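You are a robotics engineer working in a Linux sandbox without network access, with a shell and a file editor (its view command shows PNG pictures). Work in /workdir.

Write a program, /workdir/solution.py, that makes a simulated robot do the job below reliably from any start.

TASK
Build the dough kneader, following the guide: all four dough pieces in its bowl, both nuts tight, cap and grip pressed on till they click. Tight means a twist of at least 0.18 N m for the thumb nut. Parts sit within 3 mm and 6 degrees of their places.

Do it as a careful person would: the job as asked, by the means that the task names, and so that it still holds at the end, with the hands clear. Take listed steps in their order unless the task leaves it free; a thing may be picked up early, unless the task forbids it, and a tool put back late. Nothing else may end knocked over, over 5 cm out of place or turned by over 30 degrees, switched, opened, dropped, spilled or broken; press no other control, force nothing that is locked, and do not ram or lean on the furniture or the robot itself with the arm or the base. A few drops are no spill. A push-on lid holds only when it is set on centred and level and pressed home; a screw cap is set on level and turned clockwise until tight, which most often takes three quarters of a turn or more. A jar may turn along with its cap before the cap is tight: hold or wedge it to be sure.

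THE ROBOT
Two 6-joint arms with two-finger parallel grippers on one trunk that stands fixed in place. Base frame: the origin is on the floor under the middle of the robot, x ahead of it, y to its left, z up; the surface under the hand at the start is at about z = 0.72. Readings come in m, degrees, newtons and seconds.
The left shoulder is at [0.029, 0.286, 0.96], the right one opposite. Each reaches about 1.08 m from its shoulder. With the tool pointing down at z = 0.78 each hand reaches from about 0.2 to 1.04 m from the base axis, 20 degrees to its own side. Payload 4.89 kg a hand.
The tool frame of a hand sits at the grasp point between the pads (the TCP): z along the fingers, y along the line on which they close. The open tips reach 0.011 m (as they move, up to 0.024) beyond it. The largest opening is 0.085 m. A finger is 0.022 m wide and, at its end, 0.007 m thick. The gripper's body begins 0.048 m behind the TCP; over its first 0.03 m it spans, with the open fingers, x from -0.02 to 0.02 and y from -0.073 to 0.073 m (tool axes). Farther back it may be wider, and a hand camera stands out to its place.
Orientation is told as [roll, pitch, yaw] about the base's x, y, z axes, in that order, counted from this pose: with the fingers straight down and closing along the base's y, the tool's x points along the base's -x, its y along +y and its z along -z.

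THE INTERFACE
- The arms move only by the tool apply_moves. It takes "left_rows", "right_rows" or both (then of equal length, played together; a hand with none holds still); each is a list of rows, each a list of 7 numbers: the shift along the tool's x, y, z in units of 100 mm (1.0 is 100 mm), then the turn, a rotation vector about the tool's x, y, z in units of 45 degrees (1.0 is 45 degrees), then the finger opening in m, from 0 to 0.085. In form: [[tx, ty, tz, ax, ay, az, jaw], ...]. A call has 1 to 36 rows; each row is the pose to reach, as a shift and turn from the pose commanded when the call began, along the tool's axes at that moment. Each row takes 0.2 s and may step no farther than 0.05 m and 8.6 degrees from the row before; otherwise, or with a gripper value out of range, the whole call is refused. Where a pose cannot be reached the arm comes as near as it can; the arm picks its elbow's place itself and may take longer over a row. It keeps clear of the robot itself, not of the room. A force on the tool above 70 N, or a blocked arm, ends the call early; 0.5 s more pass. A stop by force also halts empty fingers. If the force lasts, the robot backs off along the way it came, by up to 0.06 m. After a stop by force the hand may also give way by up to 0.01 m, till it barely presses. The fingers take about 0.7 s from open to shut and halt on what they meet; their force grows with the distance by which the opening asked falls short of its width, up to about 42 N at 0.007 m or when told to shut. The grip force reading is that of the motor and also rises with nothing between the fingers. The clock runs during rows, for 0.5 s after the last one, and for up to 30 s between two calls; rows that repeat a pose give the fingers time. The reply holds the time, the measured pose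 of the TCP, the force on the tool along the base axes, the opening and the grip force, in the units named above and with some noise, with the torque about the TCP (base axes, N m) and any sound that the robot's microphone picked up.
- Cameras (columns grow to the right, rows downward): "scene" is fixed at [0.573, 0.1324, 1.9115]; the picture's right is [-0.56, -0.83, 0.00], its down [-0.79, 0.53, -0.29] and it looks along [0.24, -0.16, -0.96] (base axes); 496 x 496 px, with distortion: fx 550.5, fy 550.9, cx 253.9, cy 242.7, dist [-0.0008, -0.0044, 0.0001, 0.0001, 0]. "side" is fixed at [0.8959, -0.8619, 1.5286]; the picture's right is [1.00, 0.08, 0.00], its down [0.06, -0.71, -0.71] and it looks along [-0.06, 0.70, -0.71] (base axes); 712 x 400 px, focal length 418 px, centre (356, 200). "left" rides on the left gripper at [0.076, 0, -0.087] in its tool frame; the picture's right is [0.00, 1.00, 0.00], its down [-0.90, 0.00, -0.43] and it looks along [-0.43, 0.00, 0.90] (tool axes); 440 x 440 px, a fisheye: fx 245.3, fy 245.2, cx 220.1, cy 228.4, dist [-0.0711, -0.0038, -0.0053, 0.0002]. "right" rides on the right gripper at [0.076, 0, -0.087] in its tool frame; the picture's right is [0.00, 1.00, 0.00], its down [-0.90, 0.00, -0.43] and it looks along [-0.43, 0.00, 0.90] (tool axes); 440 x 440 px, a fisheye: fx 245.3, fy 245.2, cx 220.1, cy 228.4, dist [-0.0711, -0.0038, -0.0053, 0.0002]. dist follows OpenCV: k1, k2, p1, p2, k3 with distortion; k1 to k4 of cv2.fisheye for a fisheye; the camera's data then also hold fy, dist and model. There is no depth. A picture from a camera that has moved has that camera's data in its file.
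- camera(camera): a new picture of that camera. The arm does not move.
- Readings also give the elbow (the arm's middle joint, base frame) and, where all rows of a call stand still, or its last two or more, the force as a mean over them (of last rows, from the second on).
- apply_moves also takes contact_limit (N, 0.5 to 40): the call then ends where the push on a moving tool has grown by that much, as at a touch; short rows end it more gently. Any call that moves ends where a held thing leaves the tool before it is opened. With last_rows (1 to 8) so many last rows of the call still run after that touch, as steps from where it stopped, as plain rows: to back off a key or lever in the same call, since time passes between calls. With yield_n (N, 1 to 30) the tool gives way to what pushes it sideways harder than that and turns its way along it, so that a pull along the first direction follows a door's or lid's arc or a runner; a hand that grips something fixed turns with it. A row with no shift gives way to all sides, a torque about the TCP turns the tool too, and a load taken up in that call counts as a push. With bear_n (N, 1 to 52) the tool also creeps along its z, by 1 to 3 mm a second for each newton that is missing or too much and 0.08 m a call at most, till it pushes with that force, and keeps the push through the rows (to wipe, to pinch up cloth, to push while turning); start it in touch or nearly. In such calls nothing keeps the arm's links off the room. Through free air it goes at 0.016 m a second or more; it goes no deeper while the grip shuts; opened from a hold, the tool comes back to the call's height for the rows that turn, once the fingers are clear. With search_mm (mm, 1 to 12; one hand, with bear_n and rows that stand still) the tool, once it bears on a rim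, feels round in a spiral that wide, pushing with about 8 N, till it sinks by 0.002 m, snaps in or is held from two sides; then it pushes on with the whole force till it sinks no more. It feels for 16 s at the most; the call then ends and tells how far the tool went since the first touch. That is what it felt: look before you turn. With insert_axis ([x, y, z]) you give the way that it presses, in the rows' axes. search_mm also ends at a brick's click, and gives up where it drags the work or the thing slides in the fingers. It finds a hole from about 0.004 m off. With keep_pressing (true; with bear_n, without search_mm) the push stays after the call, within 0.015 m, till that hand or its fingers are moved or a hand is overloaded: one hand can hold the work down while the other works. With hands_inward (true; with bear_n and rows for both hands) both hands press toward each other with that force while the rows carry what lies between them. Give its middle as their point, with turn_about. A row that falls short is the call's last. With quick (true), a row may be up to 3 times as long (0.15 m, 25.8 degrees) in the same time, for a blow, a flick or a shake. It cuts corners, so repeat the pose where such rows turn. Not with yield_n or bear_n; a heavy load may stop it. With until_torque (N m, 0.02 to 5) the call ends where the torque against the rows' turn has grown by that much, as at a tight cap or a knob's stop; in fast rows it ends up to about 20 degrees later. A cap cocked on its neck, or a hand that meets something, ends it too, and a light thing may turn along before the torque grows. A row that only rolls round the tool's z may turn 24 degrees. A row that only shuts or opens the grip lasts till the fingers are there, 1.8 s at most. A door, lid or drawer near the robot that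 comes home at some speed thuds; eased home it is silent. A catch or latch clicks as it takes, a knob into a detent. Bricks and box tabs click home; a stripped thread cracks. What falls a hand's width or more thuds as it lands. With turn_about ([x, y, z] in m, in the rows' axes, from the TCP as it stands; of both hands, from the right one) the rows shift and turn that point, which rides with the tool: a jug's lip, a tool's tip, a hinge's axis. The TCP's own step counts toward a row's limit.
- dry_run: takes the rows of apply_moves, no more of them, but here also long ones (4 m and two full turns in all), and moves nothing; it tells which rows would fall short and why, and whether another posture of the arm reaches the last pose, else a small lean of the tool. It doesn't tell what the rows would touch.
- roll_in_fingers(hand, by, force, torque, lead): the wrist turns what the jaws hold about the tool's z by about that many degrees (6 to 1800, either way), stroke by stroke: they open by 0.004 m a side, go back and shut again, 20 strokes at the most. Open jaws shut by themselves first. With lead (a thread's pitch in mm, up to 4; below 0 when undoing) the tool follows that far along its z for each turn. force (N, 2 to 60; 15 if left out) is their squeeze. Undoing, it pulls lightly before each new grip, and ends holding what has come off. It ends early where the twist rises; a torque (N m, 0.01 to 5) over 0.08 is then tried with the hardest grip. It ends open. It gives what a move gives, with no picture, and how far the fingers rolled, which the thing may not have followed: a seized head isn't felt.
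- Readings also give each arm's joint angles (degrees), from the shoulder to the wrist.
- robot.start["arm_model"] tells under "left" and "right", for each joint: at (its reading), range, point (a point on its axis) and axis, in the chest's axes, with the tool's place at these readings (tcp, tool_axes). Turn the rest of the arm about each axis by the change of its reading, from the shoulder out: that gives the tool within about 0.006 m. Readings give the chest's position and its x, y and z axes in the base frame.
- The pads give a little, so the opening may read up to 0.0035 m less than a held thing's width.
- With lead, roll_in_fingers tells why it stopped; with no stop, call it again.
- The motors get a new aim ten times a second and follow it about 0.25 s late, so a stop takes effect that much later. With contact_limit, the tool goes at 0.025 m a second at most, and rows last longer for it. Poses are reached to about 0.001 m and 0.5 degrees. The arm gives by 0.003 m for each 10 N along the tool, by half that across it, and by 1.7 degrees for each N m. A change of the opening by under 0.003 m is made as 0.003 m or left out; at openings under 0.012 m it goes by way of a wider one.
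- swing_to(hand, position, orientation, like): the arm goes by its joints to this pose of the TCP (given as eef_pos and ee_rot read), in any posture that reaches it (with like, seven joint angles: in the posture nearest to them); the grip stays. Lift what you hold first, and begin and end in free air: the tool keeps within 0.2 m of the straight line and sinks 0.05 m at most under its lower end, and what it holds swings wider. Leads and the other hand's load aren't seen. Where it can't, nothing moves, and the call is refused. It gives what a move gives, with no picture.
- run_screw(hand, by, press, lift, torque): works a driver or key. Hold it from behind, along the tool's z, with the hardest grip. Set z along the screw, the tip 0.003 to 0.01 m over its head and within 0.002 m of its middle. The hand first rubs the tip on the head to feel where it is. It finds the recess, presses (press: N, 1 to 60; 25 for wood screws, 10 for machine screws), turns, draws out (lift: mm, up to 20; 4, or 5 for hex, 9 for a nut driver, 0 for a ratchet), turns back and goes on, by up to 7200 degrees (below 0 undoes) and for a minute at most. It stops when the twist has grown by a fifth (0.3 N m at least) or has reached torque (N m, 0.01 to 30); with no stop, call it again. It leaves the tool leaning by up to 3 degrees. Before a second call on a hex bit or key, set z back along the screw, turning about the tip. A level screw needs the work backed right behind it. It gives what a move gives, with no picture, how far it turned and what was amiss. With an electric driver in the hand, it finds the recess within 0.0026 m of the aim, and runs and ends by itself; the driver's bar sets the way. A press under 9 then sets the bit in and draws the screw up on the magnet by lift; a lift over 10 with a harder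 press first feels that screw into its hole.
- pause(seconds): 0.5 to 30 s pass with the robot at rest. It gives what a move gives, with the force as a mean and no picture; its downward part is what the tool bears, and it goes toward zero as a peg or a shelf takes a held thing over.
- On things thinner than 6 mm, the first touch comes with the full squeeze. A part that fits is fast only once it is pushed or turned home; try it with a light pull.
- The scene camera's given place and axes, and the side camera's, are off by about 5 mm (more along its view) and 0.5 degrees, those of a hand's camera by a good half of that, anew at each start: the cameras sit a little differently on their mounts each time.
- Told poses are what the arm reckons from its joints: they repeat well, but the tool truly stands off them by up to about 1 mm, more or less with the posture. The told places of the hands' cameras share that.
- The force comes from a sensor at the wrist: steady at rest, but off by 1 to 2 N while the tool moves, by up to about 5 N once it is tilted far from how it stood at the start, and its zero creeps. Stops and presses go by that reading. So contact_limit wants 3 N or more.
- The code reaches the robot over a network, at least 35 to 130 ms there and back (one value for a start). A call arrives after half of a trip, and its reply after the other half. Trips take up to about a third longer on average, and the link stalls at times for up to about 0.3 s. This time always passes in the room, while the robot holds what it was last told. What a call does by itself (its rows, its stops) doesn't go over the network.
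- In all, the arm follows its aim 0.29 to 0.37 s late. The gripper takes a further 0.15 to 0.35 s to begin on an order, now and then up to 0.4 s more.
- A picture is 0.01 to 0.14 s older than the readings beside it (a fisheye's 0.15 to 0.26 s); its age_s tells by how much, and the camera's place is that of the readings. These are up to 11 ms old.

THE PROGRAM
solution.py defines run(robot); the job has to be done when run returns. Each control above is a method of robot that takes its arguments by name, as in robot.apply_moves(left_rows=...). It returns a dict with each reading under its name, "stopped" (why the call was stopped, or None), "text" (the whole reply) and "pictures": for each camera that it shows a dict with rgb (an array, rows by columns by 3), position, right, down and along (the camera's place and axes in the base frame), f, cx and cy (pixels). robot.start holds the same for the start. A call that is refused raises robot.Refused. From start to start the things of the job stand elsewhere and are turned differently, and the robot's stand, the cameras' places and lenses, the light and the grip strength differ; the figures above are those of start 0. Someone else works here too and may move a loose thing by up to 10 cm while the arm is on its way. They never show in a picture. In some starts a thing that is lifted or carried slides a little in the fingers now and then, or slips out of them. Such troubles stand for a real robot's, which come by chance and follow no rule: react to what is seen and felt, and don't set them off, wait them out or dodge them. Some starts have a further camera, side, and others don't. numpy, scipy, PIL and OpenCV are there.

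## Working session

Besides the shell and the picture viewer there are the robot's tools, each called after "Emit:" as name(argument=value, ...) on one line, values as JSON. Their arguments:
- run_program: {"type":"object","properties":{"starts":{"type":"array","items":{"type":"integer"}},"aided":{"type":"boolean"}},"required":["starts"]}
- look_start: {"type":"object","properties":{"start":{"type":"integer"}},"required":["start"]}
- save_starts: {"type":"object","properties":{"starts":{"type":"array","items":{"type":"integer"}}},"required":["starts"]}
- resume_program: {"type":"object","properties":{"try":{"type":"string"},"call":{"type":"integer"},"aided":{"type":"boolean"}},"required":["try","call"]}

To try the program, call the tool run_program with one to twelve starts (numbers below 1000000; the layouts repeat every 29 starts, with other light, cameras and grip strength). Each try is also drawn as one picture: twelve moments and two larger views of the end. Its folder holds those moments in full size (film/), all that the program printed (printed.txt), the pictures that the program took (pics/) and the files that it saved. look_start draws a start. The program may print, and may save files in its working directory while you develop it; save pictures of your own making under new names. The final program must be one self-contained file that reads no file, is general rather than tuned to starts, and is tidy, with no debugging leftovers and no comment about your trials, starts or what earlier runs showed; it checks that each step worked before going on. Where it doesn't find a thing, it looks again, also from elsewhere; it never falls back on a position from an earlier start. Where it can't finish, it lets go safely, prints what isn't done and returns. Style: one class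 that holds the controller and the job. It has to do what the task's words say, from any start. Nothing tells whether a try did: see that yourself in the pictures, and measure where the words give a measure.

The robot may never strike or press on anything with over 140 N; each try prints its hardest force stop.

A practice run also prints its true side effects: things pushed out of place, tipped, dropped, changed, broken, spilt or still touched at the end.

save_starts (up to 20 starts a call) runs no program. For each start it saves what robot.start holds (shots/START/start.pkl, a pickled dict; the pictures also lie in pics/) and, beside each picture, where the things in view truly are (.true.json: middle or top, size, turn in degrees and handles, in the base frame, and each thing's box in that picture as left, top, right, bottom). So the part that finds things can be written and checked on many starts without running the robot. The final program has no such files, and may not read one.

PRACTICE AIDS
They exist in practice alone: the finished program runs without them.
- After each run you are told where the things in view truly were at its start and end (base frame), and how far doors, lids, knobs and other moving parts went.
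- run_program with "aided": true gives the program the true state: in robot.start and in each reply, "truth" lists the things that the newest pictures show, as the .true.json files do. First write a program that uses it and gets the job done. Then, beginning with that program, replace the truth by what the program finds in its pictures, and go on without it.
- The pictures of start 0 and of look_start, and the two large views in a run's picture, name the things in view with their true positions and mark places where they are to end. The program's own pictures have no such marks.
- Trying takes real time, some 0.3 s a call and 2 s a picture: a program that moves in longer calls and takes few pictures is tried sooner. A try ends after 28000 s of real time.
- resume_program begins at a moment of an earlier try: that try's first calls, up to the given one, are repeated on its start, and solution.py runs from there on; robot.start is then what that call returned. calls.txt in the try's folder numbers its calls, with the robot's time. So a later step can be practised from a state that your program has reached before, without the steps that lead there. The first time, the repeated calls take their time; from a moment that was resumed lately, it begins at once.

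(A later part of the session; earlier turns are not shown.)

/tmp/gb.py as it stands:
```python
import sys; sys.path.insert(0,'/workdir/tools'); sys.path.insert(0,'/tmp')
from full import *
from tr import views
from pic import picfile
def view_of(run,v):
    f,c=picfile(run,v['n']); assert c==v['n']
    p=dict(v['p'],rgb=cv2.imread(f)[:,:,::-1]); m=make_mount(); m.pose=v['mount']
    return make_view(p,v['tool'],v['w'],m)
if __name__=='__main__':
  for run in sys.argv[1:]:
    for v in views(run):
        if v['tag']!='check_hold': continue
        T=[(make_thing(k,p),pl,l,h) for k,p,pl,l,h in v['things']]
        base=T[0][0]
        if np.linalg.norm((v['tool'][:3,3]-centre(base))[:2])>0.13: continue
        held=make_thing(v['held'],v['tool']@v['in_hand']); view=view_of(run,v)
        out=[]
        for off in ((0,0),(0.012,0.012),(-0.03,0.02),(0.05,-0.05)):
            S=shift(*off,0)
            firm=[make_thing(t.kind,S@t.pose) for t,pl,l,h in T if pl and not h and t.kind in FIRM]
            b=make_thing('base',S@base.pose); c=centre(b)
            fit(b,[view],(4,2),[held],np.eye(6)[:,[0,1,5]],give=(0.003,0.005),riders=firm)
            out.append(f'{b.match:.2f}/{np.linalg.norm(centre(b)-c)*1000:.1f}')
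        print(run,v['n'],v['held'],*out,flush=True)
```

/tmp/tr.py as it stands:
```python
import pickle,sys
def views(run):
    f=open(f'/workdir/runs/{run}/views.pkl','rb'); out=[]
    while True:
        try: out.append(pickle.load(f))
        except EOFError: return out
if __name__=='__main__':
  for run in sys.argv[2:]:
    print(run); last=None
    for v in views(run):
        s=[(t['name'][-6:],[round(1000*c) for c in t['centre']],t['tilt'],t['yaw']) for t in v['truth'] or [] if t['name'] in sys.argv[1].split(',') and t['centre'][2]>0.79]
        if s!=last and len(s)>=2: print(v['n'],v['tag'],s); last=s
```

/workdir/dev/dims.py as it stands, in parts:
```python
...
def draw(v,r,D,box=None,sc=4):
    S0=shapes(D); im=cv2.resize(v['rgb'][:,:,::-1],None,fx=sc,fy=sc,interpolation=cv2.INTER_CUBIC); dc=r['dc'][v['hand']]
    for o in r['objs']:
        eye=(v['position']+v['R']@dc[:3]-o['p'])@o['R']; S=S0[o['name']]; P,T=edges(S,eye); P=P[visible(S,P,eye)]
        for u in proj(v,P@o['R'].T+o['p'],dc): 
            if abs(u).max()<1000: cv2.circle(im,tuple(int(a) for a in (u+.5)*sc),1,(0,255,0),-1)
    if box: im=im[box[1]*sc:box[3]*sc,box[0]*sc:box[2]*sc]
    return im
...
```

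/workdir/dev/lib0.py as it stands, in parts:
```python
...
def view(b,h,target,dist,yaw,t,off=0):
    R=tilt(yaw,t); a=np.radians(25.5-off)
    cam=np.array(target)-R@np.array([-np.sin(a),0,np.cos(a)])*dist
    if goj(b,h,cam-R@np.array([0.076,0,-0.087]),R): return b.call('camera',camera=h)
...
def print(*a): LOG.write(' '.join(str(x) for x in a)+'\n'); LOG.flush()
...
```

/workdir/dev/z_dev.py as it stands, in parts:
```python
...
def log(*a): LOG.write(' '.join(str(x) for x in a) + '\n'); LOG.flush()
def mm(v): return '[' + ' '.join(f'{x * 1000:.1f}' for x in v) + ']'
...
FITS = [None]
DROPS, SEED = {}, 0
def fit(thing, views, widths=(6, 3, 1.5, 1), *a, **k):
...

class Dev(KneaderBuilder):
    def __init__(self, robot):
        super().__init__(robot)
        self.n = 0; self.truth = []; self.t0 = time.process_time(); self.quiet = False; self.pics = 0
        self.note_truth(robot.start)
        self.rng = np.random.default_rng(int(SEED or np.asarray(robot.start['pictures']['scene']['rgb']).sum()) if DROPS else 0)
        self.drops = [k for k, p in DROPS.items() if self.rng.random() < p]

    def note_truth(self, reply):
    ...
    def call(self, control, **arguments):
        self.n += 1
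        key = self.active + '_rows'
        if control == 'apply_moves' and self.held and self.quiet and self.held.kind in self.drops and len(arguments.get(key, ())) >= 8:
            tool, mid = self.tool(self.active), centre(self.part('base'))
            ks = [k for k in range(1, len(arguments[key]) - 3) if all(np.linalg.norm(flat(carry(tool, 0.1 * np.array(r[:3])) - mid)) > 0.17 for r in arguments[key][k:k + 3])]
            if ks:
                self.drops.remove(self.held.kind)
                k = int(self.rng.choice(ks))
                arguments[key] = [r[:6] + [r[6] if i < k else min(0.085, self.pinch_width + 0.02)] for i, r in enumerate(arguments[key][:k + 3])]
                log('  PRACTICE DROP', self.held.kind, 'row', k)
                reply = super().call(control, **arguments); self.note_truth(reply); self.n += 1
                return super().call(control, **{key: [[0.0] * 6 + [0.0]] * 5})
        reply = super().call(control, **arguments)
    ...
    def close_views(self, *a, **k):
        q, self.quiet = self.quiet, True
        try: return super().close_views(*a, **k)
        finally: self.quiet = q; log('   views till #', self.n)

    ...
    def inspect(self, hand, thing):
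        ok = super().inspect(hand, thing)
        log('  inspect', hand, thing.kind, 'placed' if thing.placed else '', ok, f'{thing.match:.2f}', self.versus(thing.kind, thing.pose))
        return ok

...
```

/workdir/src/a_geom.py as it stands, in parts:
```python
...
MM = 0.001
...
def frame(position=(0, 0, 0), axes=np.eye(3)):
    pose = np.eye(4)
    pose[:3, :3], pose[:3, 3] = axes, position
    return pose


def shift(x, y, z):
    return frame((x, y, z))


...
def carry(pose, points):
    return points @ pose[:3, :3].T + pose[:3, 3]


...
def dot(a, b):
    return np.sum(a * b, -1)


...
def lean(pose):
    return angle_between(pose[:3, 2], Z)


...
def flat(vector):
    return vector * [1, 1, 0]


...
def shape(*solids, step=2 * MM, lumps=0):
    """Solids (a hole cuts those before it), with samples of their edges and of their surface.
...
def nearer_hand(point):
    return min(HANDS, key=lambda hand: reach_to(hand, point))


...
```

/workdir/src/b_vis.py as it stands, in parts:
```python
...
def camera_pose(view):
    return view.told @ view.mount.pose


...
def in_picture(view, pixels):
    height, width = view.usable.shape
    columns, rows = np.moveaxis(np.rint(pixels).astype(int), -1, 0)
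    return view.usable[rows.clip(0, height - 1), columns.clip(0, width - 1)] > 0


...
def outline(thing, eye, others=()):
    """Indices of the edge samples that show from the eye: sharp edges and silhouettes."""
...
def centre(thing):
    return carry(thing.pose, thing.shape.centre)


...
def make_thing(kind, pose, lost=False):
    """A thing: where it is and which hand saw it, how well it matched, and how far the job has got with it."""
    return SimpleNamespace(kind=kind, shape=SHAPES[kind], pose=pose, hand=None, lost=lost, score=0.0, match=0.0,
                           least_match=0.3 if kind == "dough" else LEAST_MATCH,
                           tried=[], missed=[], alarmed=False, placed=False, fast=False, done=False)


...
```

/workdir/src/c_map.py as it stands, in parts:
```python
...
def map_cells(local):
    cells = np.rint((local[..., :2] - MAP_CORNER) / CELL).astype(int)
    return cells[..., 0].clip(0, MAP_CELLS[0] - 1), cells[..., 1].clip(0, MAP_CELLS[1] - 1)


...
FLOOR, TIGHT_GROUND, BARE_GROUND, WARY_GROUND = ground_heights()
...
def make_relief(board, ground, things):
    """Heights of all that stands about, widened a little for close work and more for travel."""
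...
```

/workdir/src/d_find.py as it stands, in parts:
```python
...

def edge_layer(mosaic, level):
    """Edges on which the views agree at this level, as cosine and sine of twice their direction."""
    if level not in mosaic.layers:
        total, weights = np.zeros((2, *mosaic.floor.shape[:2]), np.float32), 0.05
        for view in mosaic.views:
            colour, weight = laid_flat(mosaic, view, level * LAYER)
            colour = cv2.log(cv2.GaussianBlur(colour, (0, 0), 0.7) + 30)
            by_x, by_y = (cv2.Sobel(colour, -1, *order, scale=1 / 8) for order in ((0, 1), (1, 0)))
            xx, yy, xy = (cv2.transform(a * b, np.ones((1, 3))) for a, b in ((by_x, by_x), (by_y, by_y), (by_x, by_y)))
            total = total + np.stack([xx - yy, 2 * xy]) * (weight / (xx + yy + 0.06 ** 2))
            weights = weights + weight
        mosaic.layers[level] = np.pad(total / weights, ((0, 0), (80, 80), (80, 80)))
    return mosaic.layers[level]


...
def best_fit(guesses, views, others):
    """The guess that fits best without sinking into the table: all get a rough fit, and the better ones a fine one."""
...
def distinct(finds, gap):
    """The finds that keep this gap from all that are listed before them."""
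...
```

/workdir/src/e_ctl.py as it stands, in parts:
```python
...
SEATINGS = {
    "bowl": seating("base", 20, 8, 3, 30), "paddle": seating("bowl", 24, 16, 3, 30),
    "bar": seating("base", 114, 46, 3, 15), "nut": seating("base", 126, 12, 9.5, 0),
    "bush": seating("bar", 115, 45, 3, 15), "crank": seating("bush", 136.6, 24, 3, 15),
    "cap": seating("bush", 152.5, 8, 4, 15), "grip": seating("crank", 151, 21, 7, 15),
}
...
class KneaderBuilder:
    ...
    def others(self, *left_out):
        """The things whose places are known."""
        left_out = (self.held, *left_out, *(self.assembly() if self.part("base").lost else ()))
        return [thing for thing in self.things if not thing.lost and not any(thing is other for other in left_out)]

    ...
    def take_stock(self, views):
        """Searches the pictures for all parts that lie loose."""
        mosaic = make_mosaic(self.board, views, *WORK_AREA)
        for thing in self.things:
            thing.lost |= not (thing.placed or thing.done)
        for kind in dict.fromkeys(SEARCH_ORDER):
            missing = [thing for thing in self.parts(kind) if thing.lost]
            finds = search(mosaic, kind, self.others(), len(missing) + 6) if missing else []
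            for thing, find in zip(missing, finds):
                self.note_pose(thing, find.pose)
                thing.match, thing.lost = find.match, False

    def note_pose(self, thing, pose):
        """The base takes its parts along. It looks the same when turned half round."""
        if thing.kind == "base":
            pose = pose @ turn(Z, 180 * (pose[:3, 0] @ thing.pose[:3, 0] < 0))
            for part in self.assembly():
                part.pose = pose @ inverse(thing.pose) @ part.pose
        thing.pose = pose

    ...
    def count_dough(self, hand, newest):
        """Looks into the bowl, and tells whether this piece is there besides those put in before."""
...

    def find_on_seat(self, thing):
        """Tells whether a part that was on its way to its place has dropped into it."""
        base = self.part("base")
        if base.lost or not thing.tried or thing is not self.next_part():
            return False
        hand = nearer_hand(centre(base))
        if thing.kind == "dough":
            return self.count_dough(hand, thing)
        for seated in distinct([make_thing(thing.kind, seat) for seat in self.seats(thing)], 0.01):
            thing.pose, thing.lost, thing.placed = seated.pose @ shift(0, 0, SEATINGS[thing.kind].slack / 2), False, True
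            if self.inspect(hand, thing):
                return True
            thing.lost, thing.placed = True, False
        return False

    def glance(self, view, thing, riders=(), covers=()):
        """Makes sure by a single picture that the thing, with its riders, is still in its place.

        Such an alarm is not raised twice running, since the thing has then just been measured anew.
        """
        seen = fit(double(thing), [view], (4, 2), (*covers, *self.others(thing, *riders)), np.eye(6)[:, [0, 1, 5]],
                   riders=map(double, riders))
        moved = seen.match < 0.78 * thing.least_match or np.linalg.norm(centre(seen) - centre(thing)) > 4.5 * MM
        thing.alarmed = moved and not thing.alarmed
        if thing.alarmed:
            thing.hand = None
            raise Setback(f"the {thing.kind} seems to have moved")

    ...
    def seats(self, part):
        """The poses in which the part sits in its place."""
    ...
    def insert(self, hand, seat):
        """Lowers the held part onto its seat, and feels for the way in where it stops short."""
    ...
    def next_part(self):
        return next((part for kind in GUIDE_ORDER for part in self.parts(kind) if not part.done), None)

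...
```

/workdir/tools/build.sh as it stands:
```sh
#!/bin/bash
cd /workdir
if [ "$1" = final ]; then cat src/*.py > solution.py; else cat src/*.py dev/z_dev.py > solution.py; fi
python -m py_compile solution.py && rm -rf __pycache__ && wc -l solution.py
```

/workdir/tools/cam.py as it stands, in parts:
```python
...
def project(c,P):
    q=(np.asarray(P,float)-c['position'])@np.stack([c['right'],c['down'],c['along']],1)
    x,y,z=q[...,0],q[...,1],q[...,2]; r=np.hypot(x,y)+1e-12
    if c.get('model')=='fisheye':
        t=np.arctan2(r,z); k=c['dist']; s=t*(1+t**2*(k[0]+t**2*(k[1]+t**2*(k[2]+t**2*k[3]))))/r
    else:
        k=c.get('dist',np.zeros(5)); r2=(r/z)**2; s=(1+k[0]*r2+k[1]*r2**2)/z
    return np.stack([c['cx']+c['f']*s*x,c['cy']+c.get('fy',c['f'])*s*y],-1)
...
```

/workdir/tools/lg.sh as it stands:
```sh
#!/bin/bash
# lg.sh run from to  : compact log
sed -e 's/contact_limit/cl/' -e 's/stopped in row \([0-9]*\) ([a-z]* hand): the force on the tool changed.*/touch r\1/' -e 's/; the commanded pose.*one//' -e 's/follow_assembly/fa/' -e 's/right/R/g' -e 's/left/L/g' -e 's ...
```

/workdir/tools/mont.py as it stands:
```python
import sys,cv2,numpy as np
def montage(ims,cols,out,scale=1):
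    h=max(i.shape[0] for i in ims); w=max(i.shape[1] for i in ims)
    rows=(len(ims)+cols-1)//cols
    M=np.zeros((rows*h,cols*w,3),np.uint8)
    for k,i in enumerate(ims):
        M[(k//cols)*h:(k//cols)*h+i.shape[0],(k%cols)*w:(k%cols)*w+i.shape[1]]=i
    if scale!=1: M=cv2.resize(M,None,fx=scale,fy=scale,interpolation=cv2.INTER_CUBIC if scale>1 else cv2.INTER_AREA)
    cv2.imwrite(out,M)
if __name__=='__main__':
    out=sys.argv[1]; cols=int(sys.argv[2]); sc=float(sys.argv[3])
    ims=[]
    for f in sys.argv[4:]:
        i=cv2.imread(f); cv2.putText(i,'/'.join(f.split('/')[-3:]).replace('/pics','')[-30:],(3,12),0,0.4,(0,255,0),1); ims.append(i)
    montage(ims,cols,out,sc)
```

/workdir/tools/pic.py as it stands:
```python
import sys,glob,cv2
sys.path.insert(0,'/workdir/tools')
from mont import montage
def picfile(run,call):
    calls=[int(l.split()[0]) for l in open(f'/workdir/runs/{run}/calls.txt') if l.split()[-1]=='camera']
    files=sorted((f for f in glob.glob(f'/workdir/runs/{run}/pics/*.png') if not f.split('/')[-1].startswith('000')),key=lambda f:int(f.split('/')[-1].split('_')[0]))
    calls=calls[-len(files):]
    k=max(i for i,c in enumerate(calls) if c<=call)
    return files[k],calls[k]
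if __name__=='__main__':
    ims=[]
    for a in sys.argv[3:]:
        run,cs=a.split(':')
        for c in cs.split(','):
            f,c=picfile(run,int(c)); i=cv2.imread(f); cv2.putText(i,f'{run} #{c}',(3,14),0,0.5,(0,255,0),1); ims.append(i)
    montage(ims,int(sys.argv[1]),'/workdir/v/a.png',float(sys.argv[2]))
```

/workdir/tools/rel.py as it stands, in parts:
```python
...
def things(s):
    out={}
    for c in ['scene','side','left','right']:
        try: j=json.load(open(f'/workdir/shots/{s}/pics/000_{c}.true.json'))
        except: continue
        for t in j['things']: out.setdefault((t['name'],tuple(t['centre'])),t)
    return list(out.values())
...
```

```bash
cd /workdir && cat src/c_map.py && sed -n 1,60p src/a_geom.py && python - <<'E'
import sys; sys.path.insert(0,'/tmp')
from tr import views
for v in views('036_start151'):
    if 100<v['n']<135: print(v['n'],v['hand'],v['tag'],v['held'])
E
grep -n -A14 "SETBACK the part slipped" runs/036_start151/log.txt | sed -n 1,60p | cut -c1-170
```

```text
# ---------------------------------------------------------------- the height map

CELL = 2 * MM
MAP_CORNER = np.array([-0.42, -0.76])
MAP_CELLS = (400, 760)
GUIDE_HALF_WIDTH, GUIDE_SLOPE, GUIDE_HEIGHT = 0.215, 1.7, 0.28
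CLUTTER_GAP, CLUTTER_HEIGHT = 0.07, 0.12


def map_points():
    return lattice(*(corner + CELL * np.arange(n) for corner, n in zip(MAP_CORNER, MAP_CELLS)))


def map_cells(local):
    cells = np.rint((local[..., :2] - MAP_CORNER) / CELL).astype(int)
    return cells[..., 0].clip(0, MAP_CELLS[0] - 1), cells[..., 1].clip(0, MAP_CELLS[1] - 1)


def ground_heights():
    """In the board's frame: the floor that parts rest on, scant and ample room for the guide, and room for clutter."""
    x, y = np.moveaxis(map_points(), -1, 0)
    floor = BOARD_SIZE[2] * ((abs(x) < BOARD_SIZE[0] / 2) & (abs(y) < BOARD_SIZE[1] / 2))
    guides = [np.clip((x - BOARD_SIZE[0] / 2 - less) * GUIDE_SLOPE, 0, GUIDE_HEIGHT) * (abs(y) < GUIDE_HALF_WIDTH - less)
              for less in (0.01, 0)]
    clutter = np.clip((abs(y) - BOARD_SIZE[1] / 2 - CLUTTER_GAP) * 2.5, 0, CLUTTER_HEIGHT)
    return np.maximum.accumulate([floor, *guides, clutter]).astype(np.float32)


FLOOR, TIGHT_GROUND, BARE_GROUND, WARY_GROUND = ground_heights()


def widened(heights, margin):
    size = 2 * round(margin / CELL) + 1
    return cv2.dilate(heights, cv2.getStructuringElement(cv2.MORPH_ELLIPSE, (size, size)))


def lowest(thing):
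    return carry(thing.pose, thing.shape.points)[:, 2].min()


def top_of(thing):
    return thing.shape.cloud[:, 2].max()


def footprint(board, thing):
    return map_cells(carry(inverse(board.pose) @ thing.pose, thing.shape.cloud))


def make_relief(board, ground, things):
    """Heights of all that stands about, widened a little for close work and more for travel."""
    heights = ground.copy()
    to_board = inverse(board.pose)
    for thing in things:
        local = carry(to_board @ thing.pose, thing.shape.cloud)
        np.maximum.at(heights, map_cells(local), local[:, 2].astype(np.float32))
    return SimpleNamespace(
        board=board, to_board=to_board, exact=heights, near=widened(heights, 4 * MM), far=widened(heights, 22 * MM) + 15 * MM)


def headroom(relief, heights, points):
    local = carry(relief.to_board, points)
    return np.min(local[..., 2] - heights[map_cells(local)])


BODY_POINTS = np.concatenate([skin(piece, 10 * MM) for piece in body_pieces()])
ARM_RADIUS = 62 * MM
ARM_SHELL = np.array([(0, 0, -52)] + [(35 * np.cos(a), 35 * np.sin(a), -38) for a in np.arange(6) * np.pi / 3]) * MM


def hand_points(*openings):
    """Points on the gripper at these openings, in the tool's frame."""
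    return np.concatenate([skin(piece, 6 * MM) for opening in openings for piece in finger_pieces(opening)] + [BODY_POINTS])


def arm_axis(tool, links):
    """Points along the middle of the arm, from the elbow to the gripper's body."""
    links = np.vstack([links, carry(tool, -0.2 * Z)])
    return np.linspace(links[:-1], links[1:], 7).reshape(-1, 3)


def arm_clearance(hand, joints, points, relief, heights):
    """The least height of the arm, and of these points of its tool, over the relief."""
    tool, links = arm_pose(hand, joints)
    shell = arm_axis(tool, links)[:, None] + ARM_SHELL
    return min(headroom(relief, heights, carry(tool, points)), headroom(relief, relief.far, shell))


def arm_hull(hand, joints, points):
    """Points on the arm, and these points of its tool, in the base frame."""
    tool, links = arm_pose(hand, joints)
    axis = np.vstack([np.linspace(arm_side(hand)[1], links[0], 8), arm_axis(tool, links)])
    ball = ARM_RADIUS * unit(lattice(*[(-1, 0, 1)] * 3).reshape(-1, 3))
    return np.concatenate([carry(tool, points), (axis[:, None] + ball).reshape(-1, 3)])
"""Builds the dough kneader, following its guide.

The parts are found by fitting their outlines to pictures of the hand cameras. Grasps and paths are
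planned against a height map of what was found, and each step is checked by touch and by sight.
Lengths are in metres and angles in degrees, except that shapes are written in millimetres.
"""
import contextlib
import functools
import itertools
from types import SimpleNamespace

import cv2
import numpy as np
from scipy.spatial import cKDTree
from scipy.spatial.transform import Rotation

MM = 0.001
X, Y, Z = np.eye(3)
HANDS = ("right", "left")
OTHER = {"right": "left", "left": "right"}
TABLE_HEIGHT = 0.72
BOARD_SIZE = np.array([0.33, 0.88, 0.009])


# ---------------------------------------------------------------- poses (4 x 4 matrices)

def frame(position=(0, 0, 0), axes=np.eye(3)):
    pose = np.eye(4)
    pose[:3, :3], pose[:3, 3] = axes, position
    return pose


def shift(x, y, z):
    return frame((x, y, z))


def turn(axis, degrees):
    return frame(axes=cv2.Rodrigues(np.radians(degrees) * np.asarray(axis, float))[0])


def inverse(pose):
    return frame(-pose[:3, :3].T @ pose[:3, 3], pose[:3, :3].T)


def carry(pose, points):
    return points @ pose[:3, :3].T + pose[:3, 3]


def rotation_vector(pose):
    return Rotation.from_matrix(pose[:3, :3]).as_rotvec(degrees=True)


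def unit(vectors):
    return vectors / (np.linalg.norm(vectors, axis=-1, keepdims=True) + 1e-12)


def dot(a, b):
    return np.sum(a * b, -1)


102 right None None
104 right None None
106 right None None
114 right None None
116 right None None
118 right None None
120 right None None
122 right None None
124 right None None
126 right None None
129 left None None
132 left None None
134 left None None
85:  SETBACK the part slipped out of the fingers
86-== advance paddle call 112 t 278 cpu 75 pics 41
87-  > locate paddle
88-   high views till # 120
89-  > find_on_seat paddle
90-   views till # 126
91-  > follow_assembly right paddle
92-     fit follow_assembly base match 0.59 score 2830 moved [-0.1 -0.2 -0.2] rot [-0.2 -0.1 -0. ]
93-  inspect right paddle placed False 0.52 at [771.2 -97.8 823.1] lean 0.2 yaw -90 | minus truth [-50.8 7.2 12.1] tilt 47 yaw -96.0
94-   high views till # 176
95-   views till # 183
96-  inspect left paddle  False 0.52 at [505.3 523.4 726.5] lean 96.4 yaw 93 | minus truth [-316.7 628.4 -84.5] tilt 47 yaw -96.0
97-   views till # 190
98-  inspect left paddle  False 0.52 at [546.9 481.9 735.1] lean 95.2 yaw -1 | minus truth [-275.1 586.9 -75.9] tilt 47 yaw -96.0
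99-  > find_on_seat paddle
```

```bash
cd /workdir && cat src/d_plan.py
```

```text
# ---------------------------------------------------------------- grasps and paths

def pinch(width, low, high, step=15, line=np.eye(4)):
    """Where a part is pinched, in mm: the width between the pads, and the stretch of a line that they may touch.

    That line is the z of the frame `line`. The part offers the pinch again every `step` degrees round its own z.
    """
    return SimpleNamespace(width=width * MM, low=low * MM, high=high * MM, step=step, line=line)


def end_pinch(length, radius, x=0):
    return pinch(length, -radius, radius, 360, shift(x * MM, 0, length / 2 * MM) @ turn(X, 90))


# A part is fitted by its first pinch. The others serve to turn it over or to draw it out of a corner.
PINCHES = {
    "bowl": [pinch(4, 54, 83, line=shift(0, 60.2 * MM, 0) @ turn(X, -16))],
    "paddle": [pinch(14, 85, 113), pinch(14, 45, 70)],
    "dough": [pinch(38, 6, 28)],
    "bar": [pinch(40, 0, 12, 180), end_pinch(11.7, 20)],
    "nut": [pinch(27.5, 5, 18), end_pinch(18, 8)],
    "bush": [pinch(33.5, 11, 21), pinch(21, 0, 11), end_pinch(21, 10)],
    "crank": [pinch(26, 0, 14, 180), pinch(26, 0, 14, 360, shift(30 * MM, 0, 0)), end_pinch(14.1, 13, 25),
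              *(pinch(6.8, 16, 35, 360, shift(CRANK_PIN_X * MM, 0, 0) @ turn(Z, yaw)) for yaw in range(0, 360, 45))],
    "cap": [pinch(21.6, 0, 11.7)],
    "grip": [pinch(26, 24, 40), end_pinch(43, 7)],
}
PAD_HALF_WIDTH, FINGER_PLAY, LEAST_GAP = 11 * MM, 12 * MM, 0.8 * MM
MOST_TILT = 50
ARM_GAP = 0.03
FINGER_EDGE = np.array([PAD_HALF_WIDTH, 0, fingertip(0)])
RUNG = 0.02
YAWS = range(0, 360, 15)


@functools.cache
def grasps(kind):
    """All ways to pinch a part: tool poses in its frame, widths, slants against its axis, and how poorly they hold."""
    found = []
    for rank, zone in enumerate(PINCHES[kind]):
        tip, gripper = fingertip(zone.width), hand_points(zone.width + 4 * MM, zone.width + FINGER_PLAY)
        gripper = np.concatenate([gripper + 1.5 * MM * (Z + side * X) for side in (-1, 1)])
        touched = np.arange(zone.low, zone.high, MM)[:, None] * Z
        heights = [zone.low - 6 * MM, zone.low - 3 * MM, *np.linspace(zone.low, zone.high, 5), zone.high + 3 * MM, zone.high + 6 * MM]
        for slant, height, depth in itertools.product(np.arange(-180, 180, 7.5), heights, (3, 6, 10, 14)):
            pose = shift(0, 0, height) @ turn(Y, slant) @ TOOL_DOWN @ shift(0, 0, depth * MM - tip)
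            x, _, z = carry(inverse(pose), touched).T
            covered = np.clip(np.minimum(tip - z, PAD_HALF_WIDTH - abs(x)) / (3 * MM), 0, 1).sum()
            if covered > 3 and not inside(SHAPES[kind].solids, carry(zone.line @ pose, gripper)).any():
                cost = 12 / covered + 0.01 * depth + 3 * (rank > 0)
                found += [(turn(Z, yaw) @ zone.line @ pose, zone.width, 180 if rank else abs(slant), cost)
                          for yaw in range(0, 360, zone.step)]
    return tuple(np.array(column) for column in zip(*found))


@functools.cache
def working_room(width):
    """Points of the room that the gripper takes as it comes up to a part, pinches it and draws back."""
    points = hand_points(width, width + FINGER_PLAY)
    return np.concatenate([points, points[::2] - 0.015 * Z, points[1::2] - 0.03 * Z])


def standoff(kind, grasp, width):
    """How far the tool draws back from a grasp till its fingers are clear of the part."""
    x, y, z = carry(inverse(grasp), SHAPES[kind].cloud).T
    between = (abs(x) < 0.02) & (abs(y) < width / 2 + 0.02)
    return fingertip(width) - z[between].min() + 0.008


def tip_height(tools, width):
    """The height of the fingertips' lowest corner, for each tool pose."""
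    x, y, z, height = np.moveaxis(tools[..., 2, :], -1, 0)
    return height + z * fingertip(width) - abs(x) * PAD_HALF_WIDTH - abs(y) * ((width + FINGER_PLAY) / 2 + 8 * MM)


def awkwardness(hand, tools, rise=0.04, most_tilt=MOST_TILT):
    """A cost for each tool pose. It is infinite unless the arm can also draw back and rise from there."""
    tilt = angle_between(tools[..., :3, 2], -Z)
    cost, upright = np.full(tilt.shape, np.inf), tilt < most_tilt
    joints = arm_joints(hand, np.stack([tools[upright], tools[upright] @ shift(0, 0, -0.04), shift(0, 0, rise) @ tools[upright]]))
    stretch = np.maximum(25 - joints[..., 2].min(0), 0) / 12
    cost[upright] = np.where(
        within_limits(joints).all(0), (tilt[upright] / 25) ** 2 + (joints[0, :, 5] / 170) ** 2 + stretch, np.inf)
    return cost


def stud_within_reach(hand, post, margin):
    """Whether an upright tool can work over the post that has its foot here, and farther out by the margin."""
    tool = frame(post + 0.18 * Z + margin * unit(flat(post - arm_side(hand)[1]))) @ TOOL_DOWN
    return bool(arm_joints(hand, tool)[2] > JOINT_LIMITS[0, 2])


def lift_needed(hand, tool, points, relief):
    return max(0, LEAST_GAP - arm_clearance(hand, arm_joints(hand, tool), points, relief, relief.near))


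def choose_transfer(hand, part, relief, goals, goal_costs=0, most_slant=180, most_gap=0, rise=0.04, suits=None):
    """The best grasp of the part and the pose to let it go in, or None. That pose may hang a gap over its goal.

    `suits`, if given, tells by its index whether a goal may be taken.
    """
    poses, widths, slants, costs = grasps(part.kind)
    picks = part.pose @ poses
    costs = costs + awkwardness(hand, picks)
    for earlier in part.tried:
        change = inverse(earlier) @ picks
        costs += 3 * ((np.linalg.norm(change[:, :3, 3], axis=1) < 0.02) & (abs(change[:, 1, 1]) > 0.94) & (change[:, 2, 2] > 0.97))
    usable = np.isfinite(costs) & (slants <= most_slant) & (tip_height(picks, widths) > lowest(part) + LEAST_GAP)
    poses, widths, picks, places = poses[usable], widths[usable], picks[usable], goals @ poses[usable, None]
    floors = np.array([lowest(make_thing(part.kind, goal)) for goal in goals])
    gaps = np.maximum(floors + LEAST_GAP - tip_height(places, widths[:, None]), 0)
    totals = costs[usable, None] + goal_costs + awkwardness(hand, places, rise)
    totals += np.where(gaps > most_gap, np.inf, gaps / (2 * MM))
    lifts = {}

    def lift(tool, width):
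        key = np.rint(tool * 1e4).astype(int).tobytes(), width
        if key not in lifts:
            lifts[key] = lift_needed(hand, tool, working_room(width), relief) if len(lifts) < 6000 else np.inf
        return lifts[key]

    order = np.argsort(totals, None)[:np.isfinite(totals).sum()]
    for g, p in zip(*np.unravel_index(order, totals.shape)):
        if lift(picks[g], widths[g]) == 0 and lift(places[g, p], widths[g]) <= most_gap and (not suits or suits(p)):
            goal = shift(0, 0, lift(places[g, p], widths[g])) @ goals[p]
            return SimpleNamespace(grasp=poses[g], width=widths[g], goal=goal)
    return None


def free_spots(relief, part, giver, taker, count=3):
    """Level places with room round them, where one hand can put the part down for the other, or for itself."""
    def room_from(cells):
        return cv2.distanceTransform((~cells).astype(np.uint8), cv2.DIST_L2, 5) * CELL

    local = np.dstack([map_points(), FLOOR])
    points = carry(relief.board.pose, local)
    level = room_from(widened(FLOOR, CELL) != -widened(-FLOOR, CELL)) > part.shape.radius + 0.02
    room = room_from(relief.exact > FLOOR + MM) - part.shape.radius
    usable = level & (room > 0.02) & (local[..., 0] > -0.3) & (local[..., 0] < 0.15) & (abs(local[..., 1]) < 0.42)
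    usable &= (reach_to(taker, points) < np.minimum(reach_to(OTHER[taker], points) - 0.03, 0.84)) & (reach_to(taker, points) > 0.5)
    merit = np.minimum(room, 0.13) + 3 * FLOOR - 0.3 * np.maximum(reach_to(giver, points) - 0.72, 0)
    spots = []
    while usable.any() and len(spots) < count:
        spots.append(points[usable][merit[usable].argmax()])
        usable &= np.linalg.norm(points - spots[-1], axis=-1) > 0.08
    return spots


def lowered(part):
    """The part's pose as it is turned now, at rest on a floor at z = 0 with its middle over the origin."""
    return frame(-flat(centre(part)) - lowest(part) * Z) @ part.pose


def laid_out(spots, rest):
    return np.array([frame(spot) @ turn(Z, yaw) @ rest for spot in spots for yaw in YAWS])


def ladder(hand, joints):
    """The joints that bring the tool higher, rung by rung, and as much nearer to the shoulder as that takes."""
    tool, rungs = arm_pose(hand, joints)[0], [joints]
    inward = unit(flat(arm_side(hand)[1] - tool[:3, 3]))
    for height in np.arange(1, 15) * RUNG:
        higher = arm_joints(hand, np.array([frame(height * Z + nearer * inward) @ tool for nearer in np.arange(0, 0.2, 0.004)]))
        higher[:, 5] = np.clip(higher[:, 5] + 360 * np.rint((joints[5] - higher[:, 5]) / 360), *JOINT_LIMITS[:, 5])
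        rungs += list(higher[within_limits(higher)][:1])
    return rungs


def sweep(hand, start, goal):
    """Joint angles from the start to the goal, in steps that fit a row."""
    count = int(np.abs(goal - start).max() / 8) + 1
    while True:
        path = np.linspace(start, goal, count + 1)
        poses = [arm_pose(hand, joints)[0] for joints in path]
        steps = [inverse(a) @ b for a, b in zip(poses, poses[1:])]
        excess = max(max(np.linalg.norm(s[:3, 3]) / 0.045, np.linalg.norm(rotation_vector(s)) / 8) for s in steps)
        if excess <= 1:
            return list(path[1:])
        count = int(count * excess) + 1


def route(hand, start, end, points, relief):
    """Tool poses that lead up, across, and as far down over the end as keeps a wide berth; None if there are none."""
    def clearance(joints):
        return arm_clearance(hand, joints, points, relief, relief.far)

    sides = []
    for joints in (start, end):
        rungs = ladder(hand, joints)
        free = next((k for k, rung in enumerate(rungs) if clearance(rung) > -MM), len(rungs) - 1)
        sides.append((rungs, free, carry(arm_pose(hand, rungs[free])[0], points)[:, 2].min()))
    (ups, _, _), (downs, last, _) = sides
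    for level in min(side[2] for side in sides) + np.arange(20) * RUNG:
        up, over = (min(free + max(0, round((level - height) / RUNG)), len(rungs) - 1) for rungs, free, height in sides)
        if all(clearance(joints) > -2 * MM for joints in sweep(hand, ups[up], downs[over])):
            stops = ups[:up + 1] + [ups[up]] * (up > 0) + [downs[over]] * (over > last) + downs[last:over + 1][::-1]
            return [arm_pose(hand, joints)[0] for a, b in zip(stops, stops[1:]) for joints in sweep(hand, a, b)]
    return None


def viewpoints(hand, target, distance, points, relief, slants):
    """Free tool poses whose camera sees the target from this far, at these slants against the vertical."""
    found, aim = [], CAMERA_PITCH - 6
    sight = carry(turn(Y, -aim), Z)
    for azimuth, slant in itertools.product(range(-180, 180, 15), slants):
        tool = frame(target) @ turn(Z, azimuth) @ turn(Y, aim - slant) @ TOOL_DOWN @ frame(-distance * sight - CAMERA_PLACE)
        joints = arm_joints(hand, tool)
        if within_limits(joints) and arm_clearance(hand, joints, points, relief, relief.far) > 0:
            found.append(SimpleNamespace(azimuth=azimuth, sight=tool[:3, :3] @ sight, tool=tool, joints=joints))
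    return found


def press_aslant(hand, spot, relief):
    """Free tool poses whose shut fingertips bear with an edge on the spot, the handiest first."""
    tools = np.array([frame(spot) @ turn(Z, way) @ turn(Y, tilt) @ turn(Z, yaw) @ TOOL_DOWN @ frame(-edge)
                      for way in YAWS for tilt in (45, 55, 65, 75)
                      for yaw, edge in ((0, [-1, 0, 1] * FINGER_EDGE), (180, [1, 0, 1] * FINGER_EDGE))])
    costs = awkwardness(hand, tools, most_tilt=80)
    return [tools[k] for k in np.argsort(costs)[:np.isfinite(costs).sum()]
            if headroom(relief, relief.far, carry(tools[k], BODY_POINTS)) > 0
            and not lift_needed(hand, shift(0, 0, 6 * MM) @ tools[k], hand_points(0), relief)]


def reach_past(hand, start, tools, other_arm, relief):
    """A way for the shut fingers to come down to one of these poses, clear of the other arm; None if there is none."""
    points, tree = hand_points(0), cKDTree(other_arm)

    def clear(poses):
        hulls = (arm_hull(hand, joints, points) for joints in arm_joints(hand, np.array(poses)))
        return all(np.isinf(tree.query(hull, distance_upper_bound=ARM_GAP)[0]).all() for hull in hulls)

    for tool in tools:
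        over = shift(0, 0, 0.012) @ tool
        before = over @ shift(0, 0, -0.07)
        if within_limits(arm_joints(hand, before)) and clear([tool, over, before]):
            poses = route(hand, start, arm_joints(hand, before), points, relief)
            if poses and clear(poses):
                return SimpleNamespace(poses=poses, before=before, over=over, touch=tool)
    return None
```

```bash
cd /workdir && python tools/pic.py 3 1.3 036_start151:122,124,126
```

```text
(no output)
```

View /workdir/v/a.png

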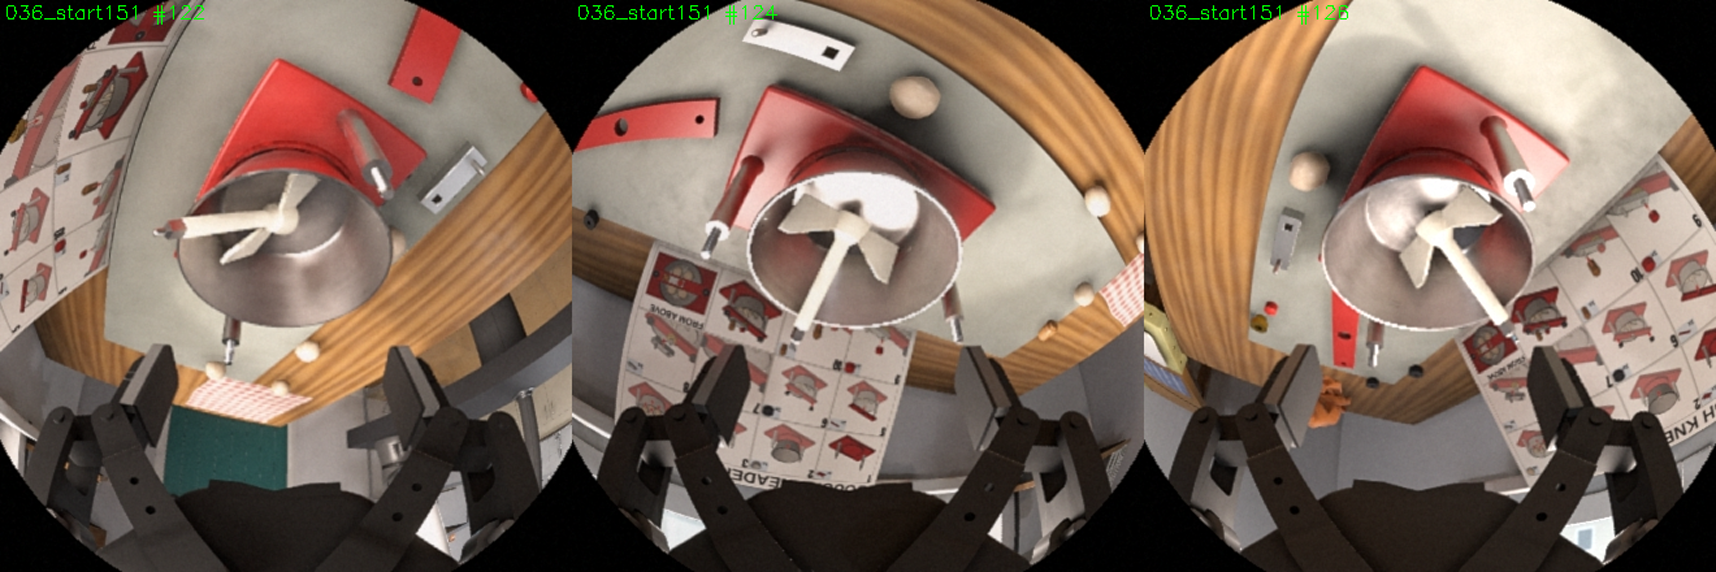

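```bash
cd /workdir && python - <<'E'
p='src/d_find.py'; s=open(p).read()
old='''            colour = cv2.log(cv2.GaussianBlur(colour, (0, 0), 0.7) + 30)
            by_x, by_y = (cv2.Sobel(colour, -1, *order, scale=1 / 8) for order in ((0, 1), (1, 0)))
            xx, yy, xy = (cv2.transform(a * b, np.ones((1, 3))) for a, b in ((by_x, by_x), (by_y, by_y), (by_x, by_y)))
            total = total + np.stack([xx - yy, 2 * xy]) * (weight / (xx + yy + 0.06 ** 2))
            weights = weights + weight
'''
new='''            total, weights = total + weight * edge_field(colour), weights + weight
'''
assert old in s
s=s.replace(old,new)
old='''def edge_layer(mosaic, level):
    """Edges on which the views agree at this level, as cosine and sine of twice their direction."""
'''
new='''def edge_field(image):
    """The image's edges, as cosine and sine of twice the direction across them, counted from its first index."""
    colour = cv2.log(cv2.GaussianBlur(image, (0, 0), 0.7) + 30)
    by_x, by_y = (cv2.Sobel(colour, -1, *order, scale=1 / 8) for order in ((0, 1), (1, 0)))
    xx, yy, xy = (cv2.transform(a * b, np.ones((1, 3))) for a, b in ((by_x, by_x), (by_y, by_y), (by_x, by_y)))
    return np.stack([xx - yy, 2 * xy]) / (xx + yy + 0.06 ** 2)


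def edge_layer(mosaic, level):
    """The edge field on which the views agree at this level."""
'''
assert old in s
s=s.replace(old,new)
s+='''

def strange_edges(view, known, blur):
    """The view's edge field without the outlines of the known things."""
    strange = view.usable.copy()
    for thing in known:
        pixels = project(view, carry(thing.pose, thing.shape.points[outline(thing, camera_pose(view)[:3, 3], known)]))
        columns, rows = np.rint(pixels[in_picture(view, pixels)]).astype(int).T
        strange[rows, columns] = 0
    field = edge_field(view.image) * cv2.erode(strange, np.ones((5, 5), np.uint8))
    return [cv2.GaussianBlur(channel, (0, 0), blur) for channel in field]


def edge_votes(form, axes, places, view, field):
    """For many poses of a shape at once, how much of its outline lies on edges of the field."""
    picks = np.random.default_rng(0).permutation(len(form.points))[:600]
    points, eyes = form.points[picks], np.einsum("ni,nij->nj", camera_pose(view)[:3, 3] - places, axes)
    first, second = (eyes @ faces[picks].T > dot(points, faces[picks]) for faces in (form.first, form.second))
    pose, point = np.nonzero((first != second) | (first & form.sharp[picks]))
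    start, end = (project(view, places[pose] + np.einsum("nij,nj->ni", axes[pose], ends[point]))
                  for ends in (points, points + form.spans[picks]))
    across, down = (end - start).T
    columns, rows = np.rint(start).astype(int).clip(0, len(field[0]) - 1).T
    votes = field[0][rows, columns] * (across ** 2 - down ** 2) - field[1][rows, columns] * 2 * across * down
    return np.bincount(pose, votes / (np.hypot(across, down) + 1e-6), len(places))


def search_upon(thing, views, known, relief):
    """The best fit of a part that has fallen from its pose and come to rest on other things, at any slant."""
    form, dice = thing.shape, np.random.default_rng(len(thing.tried))
    cloud = dice.permutation(form.cloud)[:200]

    def scattered(axes, middles, turns, shifts):
        axes = Rotation.from_rotvec(turns * dice.normal(size=middles.shape)).as_matrix() @ axes
        return axes, middles + shifts * dice.normal(size=middles.shape)

    def rated(axes, middles, fields):
        return sum(edge_votes(form, axes, middles - axes @ form.centre, *sight) for sight in zip(views, fields))

    fields, kept = [strange_edges(view, known, 3) for view in views], []
    for spread in itertools.product((0.1, 0.3, 0.7, 2), (0.03, 0.05, 0.08)):
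        axes, middles = scattered(thing.pose[:3, :3], np.tile(centre(thing), (5000, 1)), *spread)
        local = carry(relief.to_board, middles[:, None] + (cloud - form.centre) @ axes.transpose(0, 2, 1))
        middles[:, 2] -= np.min(local[..., 2] - relief.exact[map_cells(local)], 1)
        best = np.argsort(-rated(axes, middles, fields))[:20]
        kept += zip(axes[best], middles[best])
    axes, middles = map(np.array, zip(*kept))
    for step in np.linspace(5, 1.5, 6):
        fields = [strange_edges(view, known, 0.6 * step) for view in views]
        steps = np.tile(np.arange(25) > 0, len(kept))[:, None] * step * MM
        axes, middles = scattered(axes.repeat(25, 0), middles.repeat(25, 0), steps / form.radius, steps)
        votes = rated(axes, middles, fields).reshape(-1, 25)
        best = (25 * np.arange(len(kept)) + votes.argmax(1))[np.argsort(-votes.max(1))]
        axes, middles = axes[best], middles[best]
    guesses = [make_thing(thing.kind, frame(middle - turned @ form.centre, turned)) for turned, middle in zip(axes, middles)]
    return best_fit(distinct(guesses, 4 * MM)[:24], views, known)
'''
open(p,'w').write(s)
E
cat > /tmp/u1.py <<'E'
import sys; sys.path.insert(0,'/tmp')
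from gb import *
N={'paddle':'paddle','bar':'bar','nut':'nut','bush':'bush','crank':'crank','cap':'cap','grip':'grip','bowl':'bowl'}
ims=[]
for arg in sys.argv[1:]:
    run,last,kind,*seeds=arg.split(':')
    V=[v for v in views(run) if v['n']<=int(last)][-3:]
    T=[(make_thing(k,p),pl,l) for k,p,pl,l,h in V[-1]['things']]
    cands=[t for t,pl,l in T if t.kind==kind]; 
    part=min(cands,key=lambda t:np.linalg.norm(centre(t)-centre(T[0][0])))
    known=[t for t,pl,l in T if t is not part and not l]
    vs=[view_of(run,v) for v in V]; board=make_thing('board',V[-1]['board'])
    relief=make_relief(board,FLOOR,known)
    for seed in range(int(seeds[0]) if seeds else 1):
        part.tried=[0]*seed; t0=time.time()
        seen=search_upon(part,vs,known,relief)
        tr=min((x for v in V for x in v['truth'] if kind in x['name']),key=lambda x:np.linalg.norm(x['centre']-centre(seen)),default=dict(centre=np.zeros(3),tilt=0))
        print(run,kind,f'match {seen.match:.2f} score {seen.score:.0f} lean {lean(seen.pose):.0f}',(centre(seen)*1000).round(),((centre(seen)-tr['centre'])*1000).round(1),tr['tilt'],f'{time.time()-t0:.1f}s',flush=True)
    ims.append(np.hstack([draw(v,[seen],1) for v in vs]))
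cv2.imwrite('/workdir/v/a.png',np.vstack(ims))
E
OMP_NUM_THREADS=1 python /tmp/u1.py 036_start151:126:paddle:4
```

```text
036_start151 paddle match 0.60 score 648 lean 48 [ 822. -103.  812.] [0.1 1.5 1.4] 47 8.5s
036_start151 paddle match 0.60 score 647 lean 48 [ 822. -103.  812.] [0.1 1.5 1.4] 47 7.9s
036_start151 paddle match 0.60 score 648 lean 48 [ 822. -103.  812.] [0.1 1.5 1.4] 47 7.9s
036_start151 paddle match 0.60 score 648 lean 48 [ 822. -103.  812.] [0.1 1.5 1.4] 47 8.1s
```

```bash
cd /workdir && python - <<'E'
p='src/e_ctl.py'; s=open(p).read()
old=s[s.index('    def find_on_seat(self, thing):'):s.index('    def glance(')]
new='''    def find_on_base(self, thing):
        """Tells whether a part that was on its way to its place has dropped into it, or onto what stands there."""
        base = self.part("base")
        if base.lost or not thing.tried or thing is not self.next_part():
            return False
        hand = nearer_hand(centre(base))
        if thing.kind == "dough":
            return self.count_dough(hand, thing)
        seated = distinct([make_thing(thing.kind, seat) for seat in self.seats(thing)], 0.01)
        if any(self.confirm(hand, thing, guess.pose @ shift(0, 0, SEATINGS[thing.kind].slack / 2), True) for guess in seated):
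            return True
        views, known = self.close_views(hand, base, 4, (15, 30)), self.others()
        relief = make_relief(self.board, FLOOR, known)
        find = max((search_upon(guess, views, known, relief) for guess in seated), key=lambda find: find.score)
        return find.match > thing.least_match + 0.08 and self.confirm(hand, thing, find.pose)

    def confirm(self, hand, thing, pose, placed=False):
        """Tells whether a lost thing is seen in this pose from near by."""
        self.note_pose(thing, pose)
        thing.lost, thing.placed = False, placed
        if not self.inspect(hand, thing):
            thing.lost, thing.placed = True, False
        return not thing.lost

'''
s=s.replace(old,new)
old='''                self.note_pose(thing, find.pose)
                thing.lost = False
                if self.inspect(nearer_hand(centre(thing)), thing):
                    return
                thing.lost = True
                in_vain.append(centre(find))
'''
new='''                if self.confirm(nearer_hand(centre(find)), thing, find.pose):
                    return
                in_vain.append(centre(find))
'''
assert old in s
s=s.replace(old,new).replace('find_on_seat','find_on_base')
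open(p,'w').write(s)
p='src/d_find.py'; s=open(p).read()
s=s.replace('np.random.default_rng(len(thing.tried))','np.random.default_rng()')
open(p,'w').write(s)
p='dev/z_dev.py'; s=open(p).read()
s=s.replace('find_on_seat','find_on_base').replace('DROPS, SEED = {}, 0','DROPS, SEED, NEAR = {}, 0, False')
old="if all(np.linalg.norm(flat(carry(tool, 0.1 * np.array(r[:3])) - mid)) > 0.17 for r in arguments[key][k:k + 3])]"
new="if all((np.linalg.norm(flat(carry(tool, 0.1 * np.array(r[:3])) - mid)) < 0.13) if NEAR else (np.linalg.norm(flat(carry(tool, 0.1 * np.array(r[:3])) - mid)) > 0.17) for r in arguments[key][k:k + 3])]"
assert old in s
s=s.replace(old,new)
s=s.replace('''class Dev(KneaderBuilder):''','''_upon = search_upon
def search_upon(*a):
    out = _upon(*a); log('  upon', out.kind, f'{out.match:.2f} {out.score:.0f}', mm(centre(out)), f'lean {lean(out.pose):.0f}'); return out


class Dev(KneaderBuilder):''')
open(p,'w').write(s)
E
grep -n "self.quiet and self.held.kind in self.drops" dev/z_dev.py | cut -c1-200; sed -n 1,200p runs/036_start147/log.txt | grep -n -A8 "> insert" | cut -c1-150 | head -30
```

```text
59:        if control == 'apply_moves' and self.held and self.quiet and self.held.kind in self.drops and len(arguments.get(key, ())) >= 8:
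37:  > insert left
38-  > check_hold left
39-   # 80 camera
40-     fit check_hold bowl match 0.47 score 259 moved [0.2 0.7 -0.2] rot [ 0.2 -0.1 -0.1]
41-     fit check_hold bowl match 0.34 score 108 moved [-0.0 0.0 0.0] rot [ 0.  0. -0.]
42-     fit check_hold bowl match 0.47 score 259 moved [0.2 0.7 -0.2] rot [ 0.2 -0.1 -0.1]
43-     fit check_hold bowl match 0.37 score 146 moved [-0.8 -0.0 -0.8] rot [-0.  -0.1  0. ]
44-     fit check_hold bowl match 0.47 score 252 moved [-0.0 -0.1 0.0] rot [-0.  -0.  -0.1]
45-     fit check_hold bowl match 0.37 score 143 moved [-1.0 0.3 -0.0] rot [-0.2 -0.6  0.2]
--
84:  > insert right
85-  PRACTICE DROP paddle row 4
86-  SETBACK the part slipped out of the fingers
87-== advance paddle call 114 t 277 cpu 74 pics 41
88-  > locate paddle
89-   high views till # 122
90-   views till # 128
91-  inspect right paddle  True 0.44 at [918.7 -376.1 796.2] lean 0.1 yaw 89 | minus truth [0.7 -1.1 -0.8] tilt 0 yaw -90.0
92-  > pick right paddle
--
101:  > insert right
102-  > check_hold right
103-   # 137 camera
104-     fit check_hold paddle match 0.43 score 124 moved [-0.0 -0.0 0.0] rot [-0.2  0.2  0.3]
105-     fit check_hold paddle match 0.37 score 81 moved [0.1 -0.0 0.0] rot [-0. -0.  0.]
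106-     fit check_hold paddle match 0.43 score 124 moved [-0.0 -0.0 0.0] rot [-0.2  0.2  0.3]
107-     fit check_hold paddle match 0.41 score 111 moved [0.5 -0.3 0.3] rot [ 0.1  0.1 -0. ]
108-     fit check_hold paddle match 0.35 score 71 moved [-0.2 -0.3 0.0] rot [-0.3  0.3  0.4]
109-     fit check_hold paddle match 0.34 score 65 moved [0.9 -0.6 0.4] rot [-0.1 -0.1 -0. ]
```

```bash
cd /workdir && python - <<'E'
p='dev/z_dev.py'; s=open(p).read()
s=s.replace("len(arguments.get(key, ())) >= 8:","len(arguments.get(key, ())) >= (4 if NEAR else 8):")
s=s.replace("for k in range(1, len(arguments[key]) - 3) if","for k in range(1, len(arguments[key]) - (2 if NEAR else 3)) if")
open(p,'w').write(s)
E
tools/build.sh && echo "DROPS, NEAR = dict(paddle=1, bar=1, nut=1, crank=1, bowl=1), True" >> solution.py; cat tools/sum.sh
```

```text
2184 solution.py
#!/bin/bash
for r in "$@"; do echo "-- $r"; /workdir/tools/lg.sh $r "" "" | grep -E "SETBACK|heard|Trace|Error|END|passed its limit|False [0-9]|in_place \w+ False" | sed -e 's/\[.*heard/ heard/' | grep -v "heard: snap" | cut -c1-130 | uniq -c | cut -c6- | head -14; done
```

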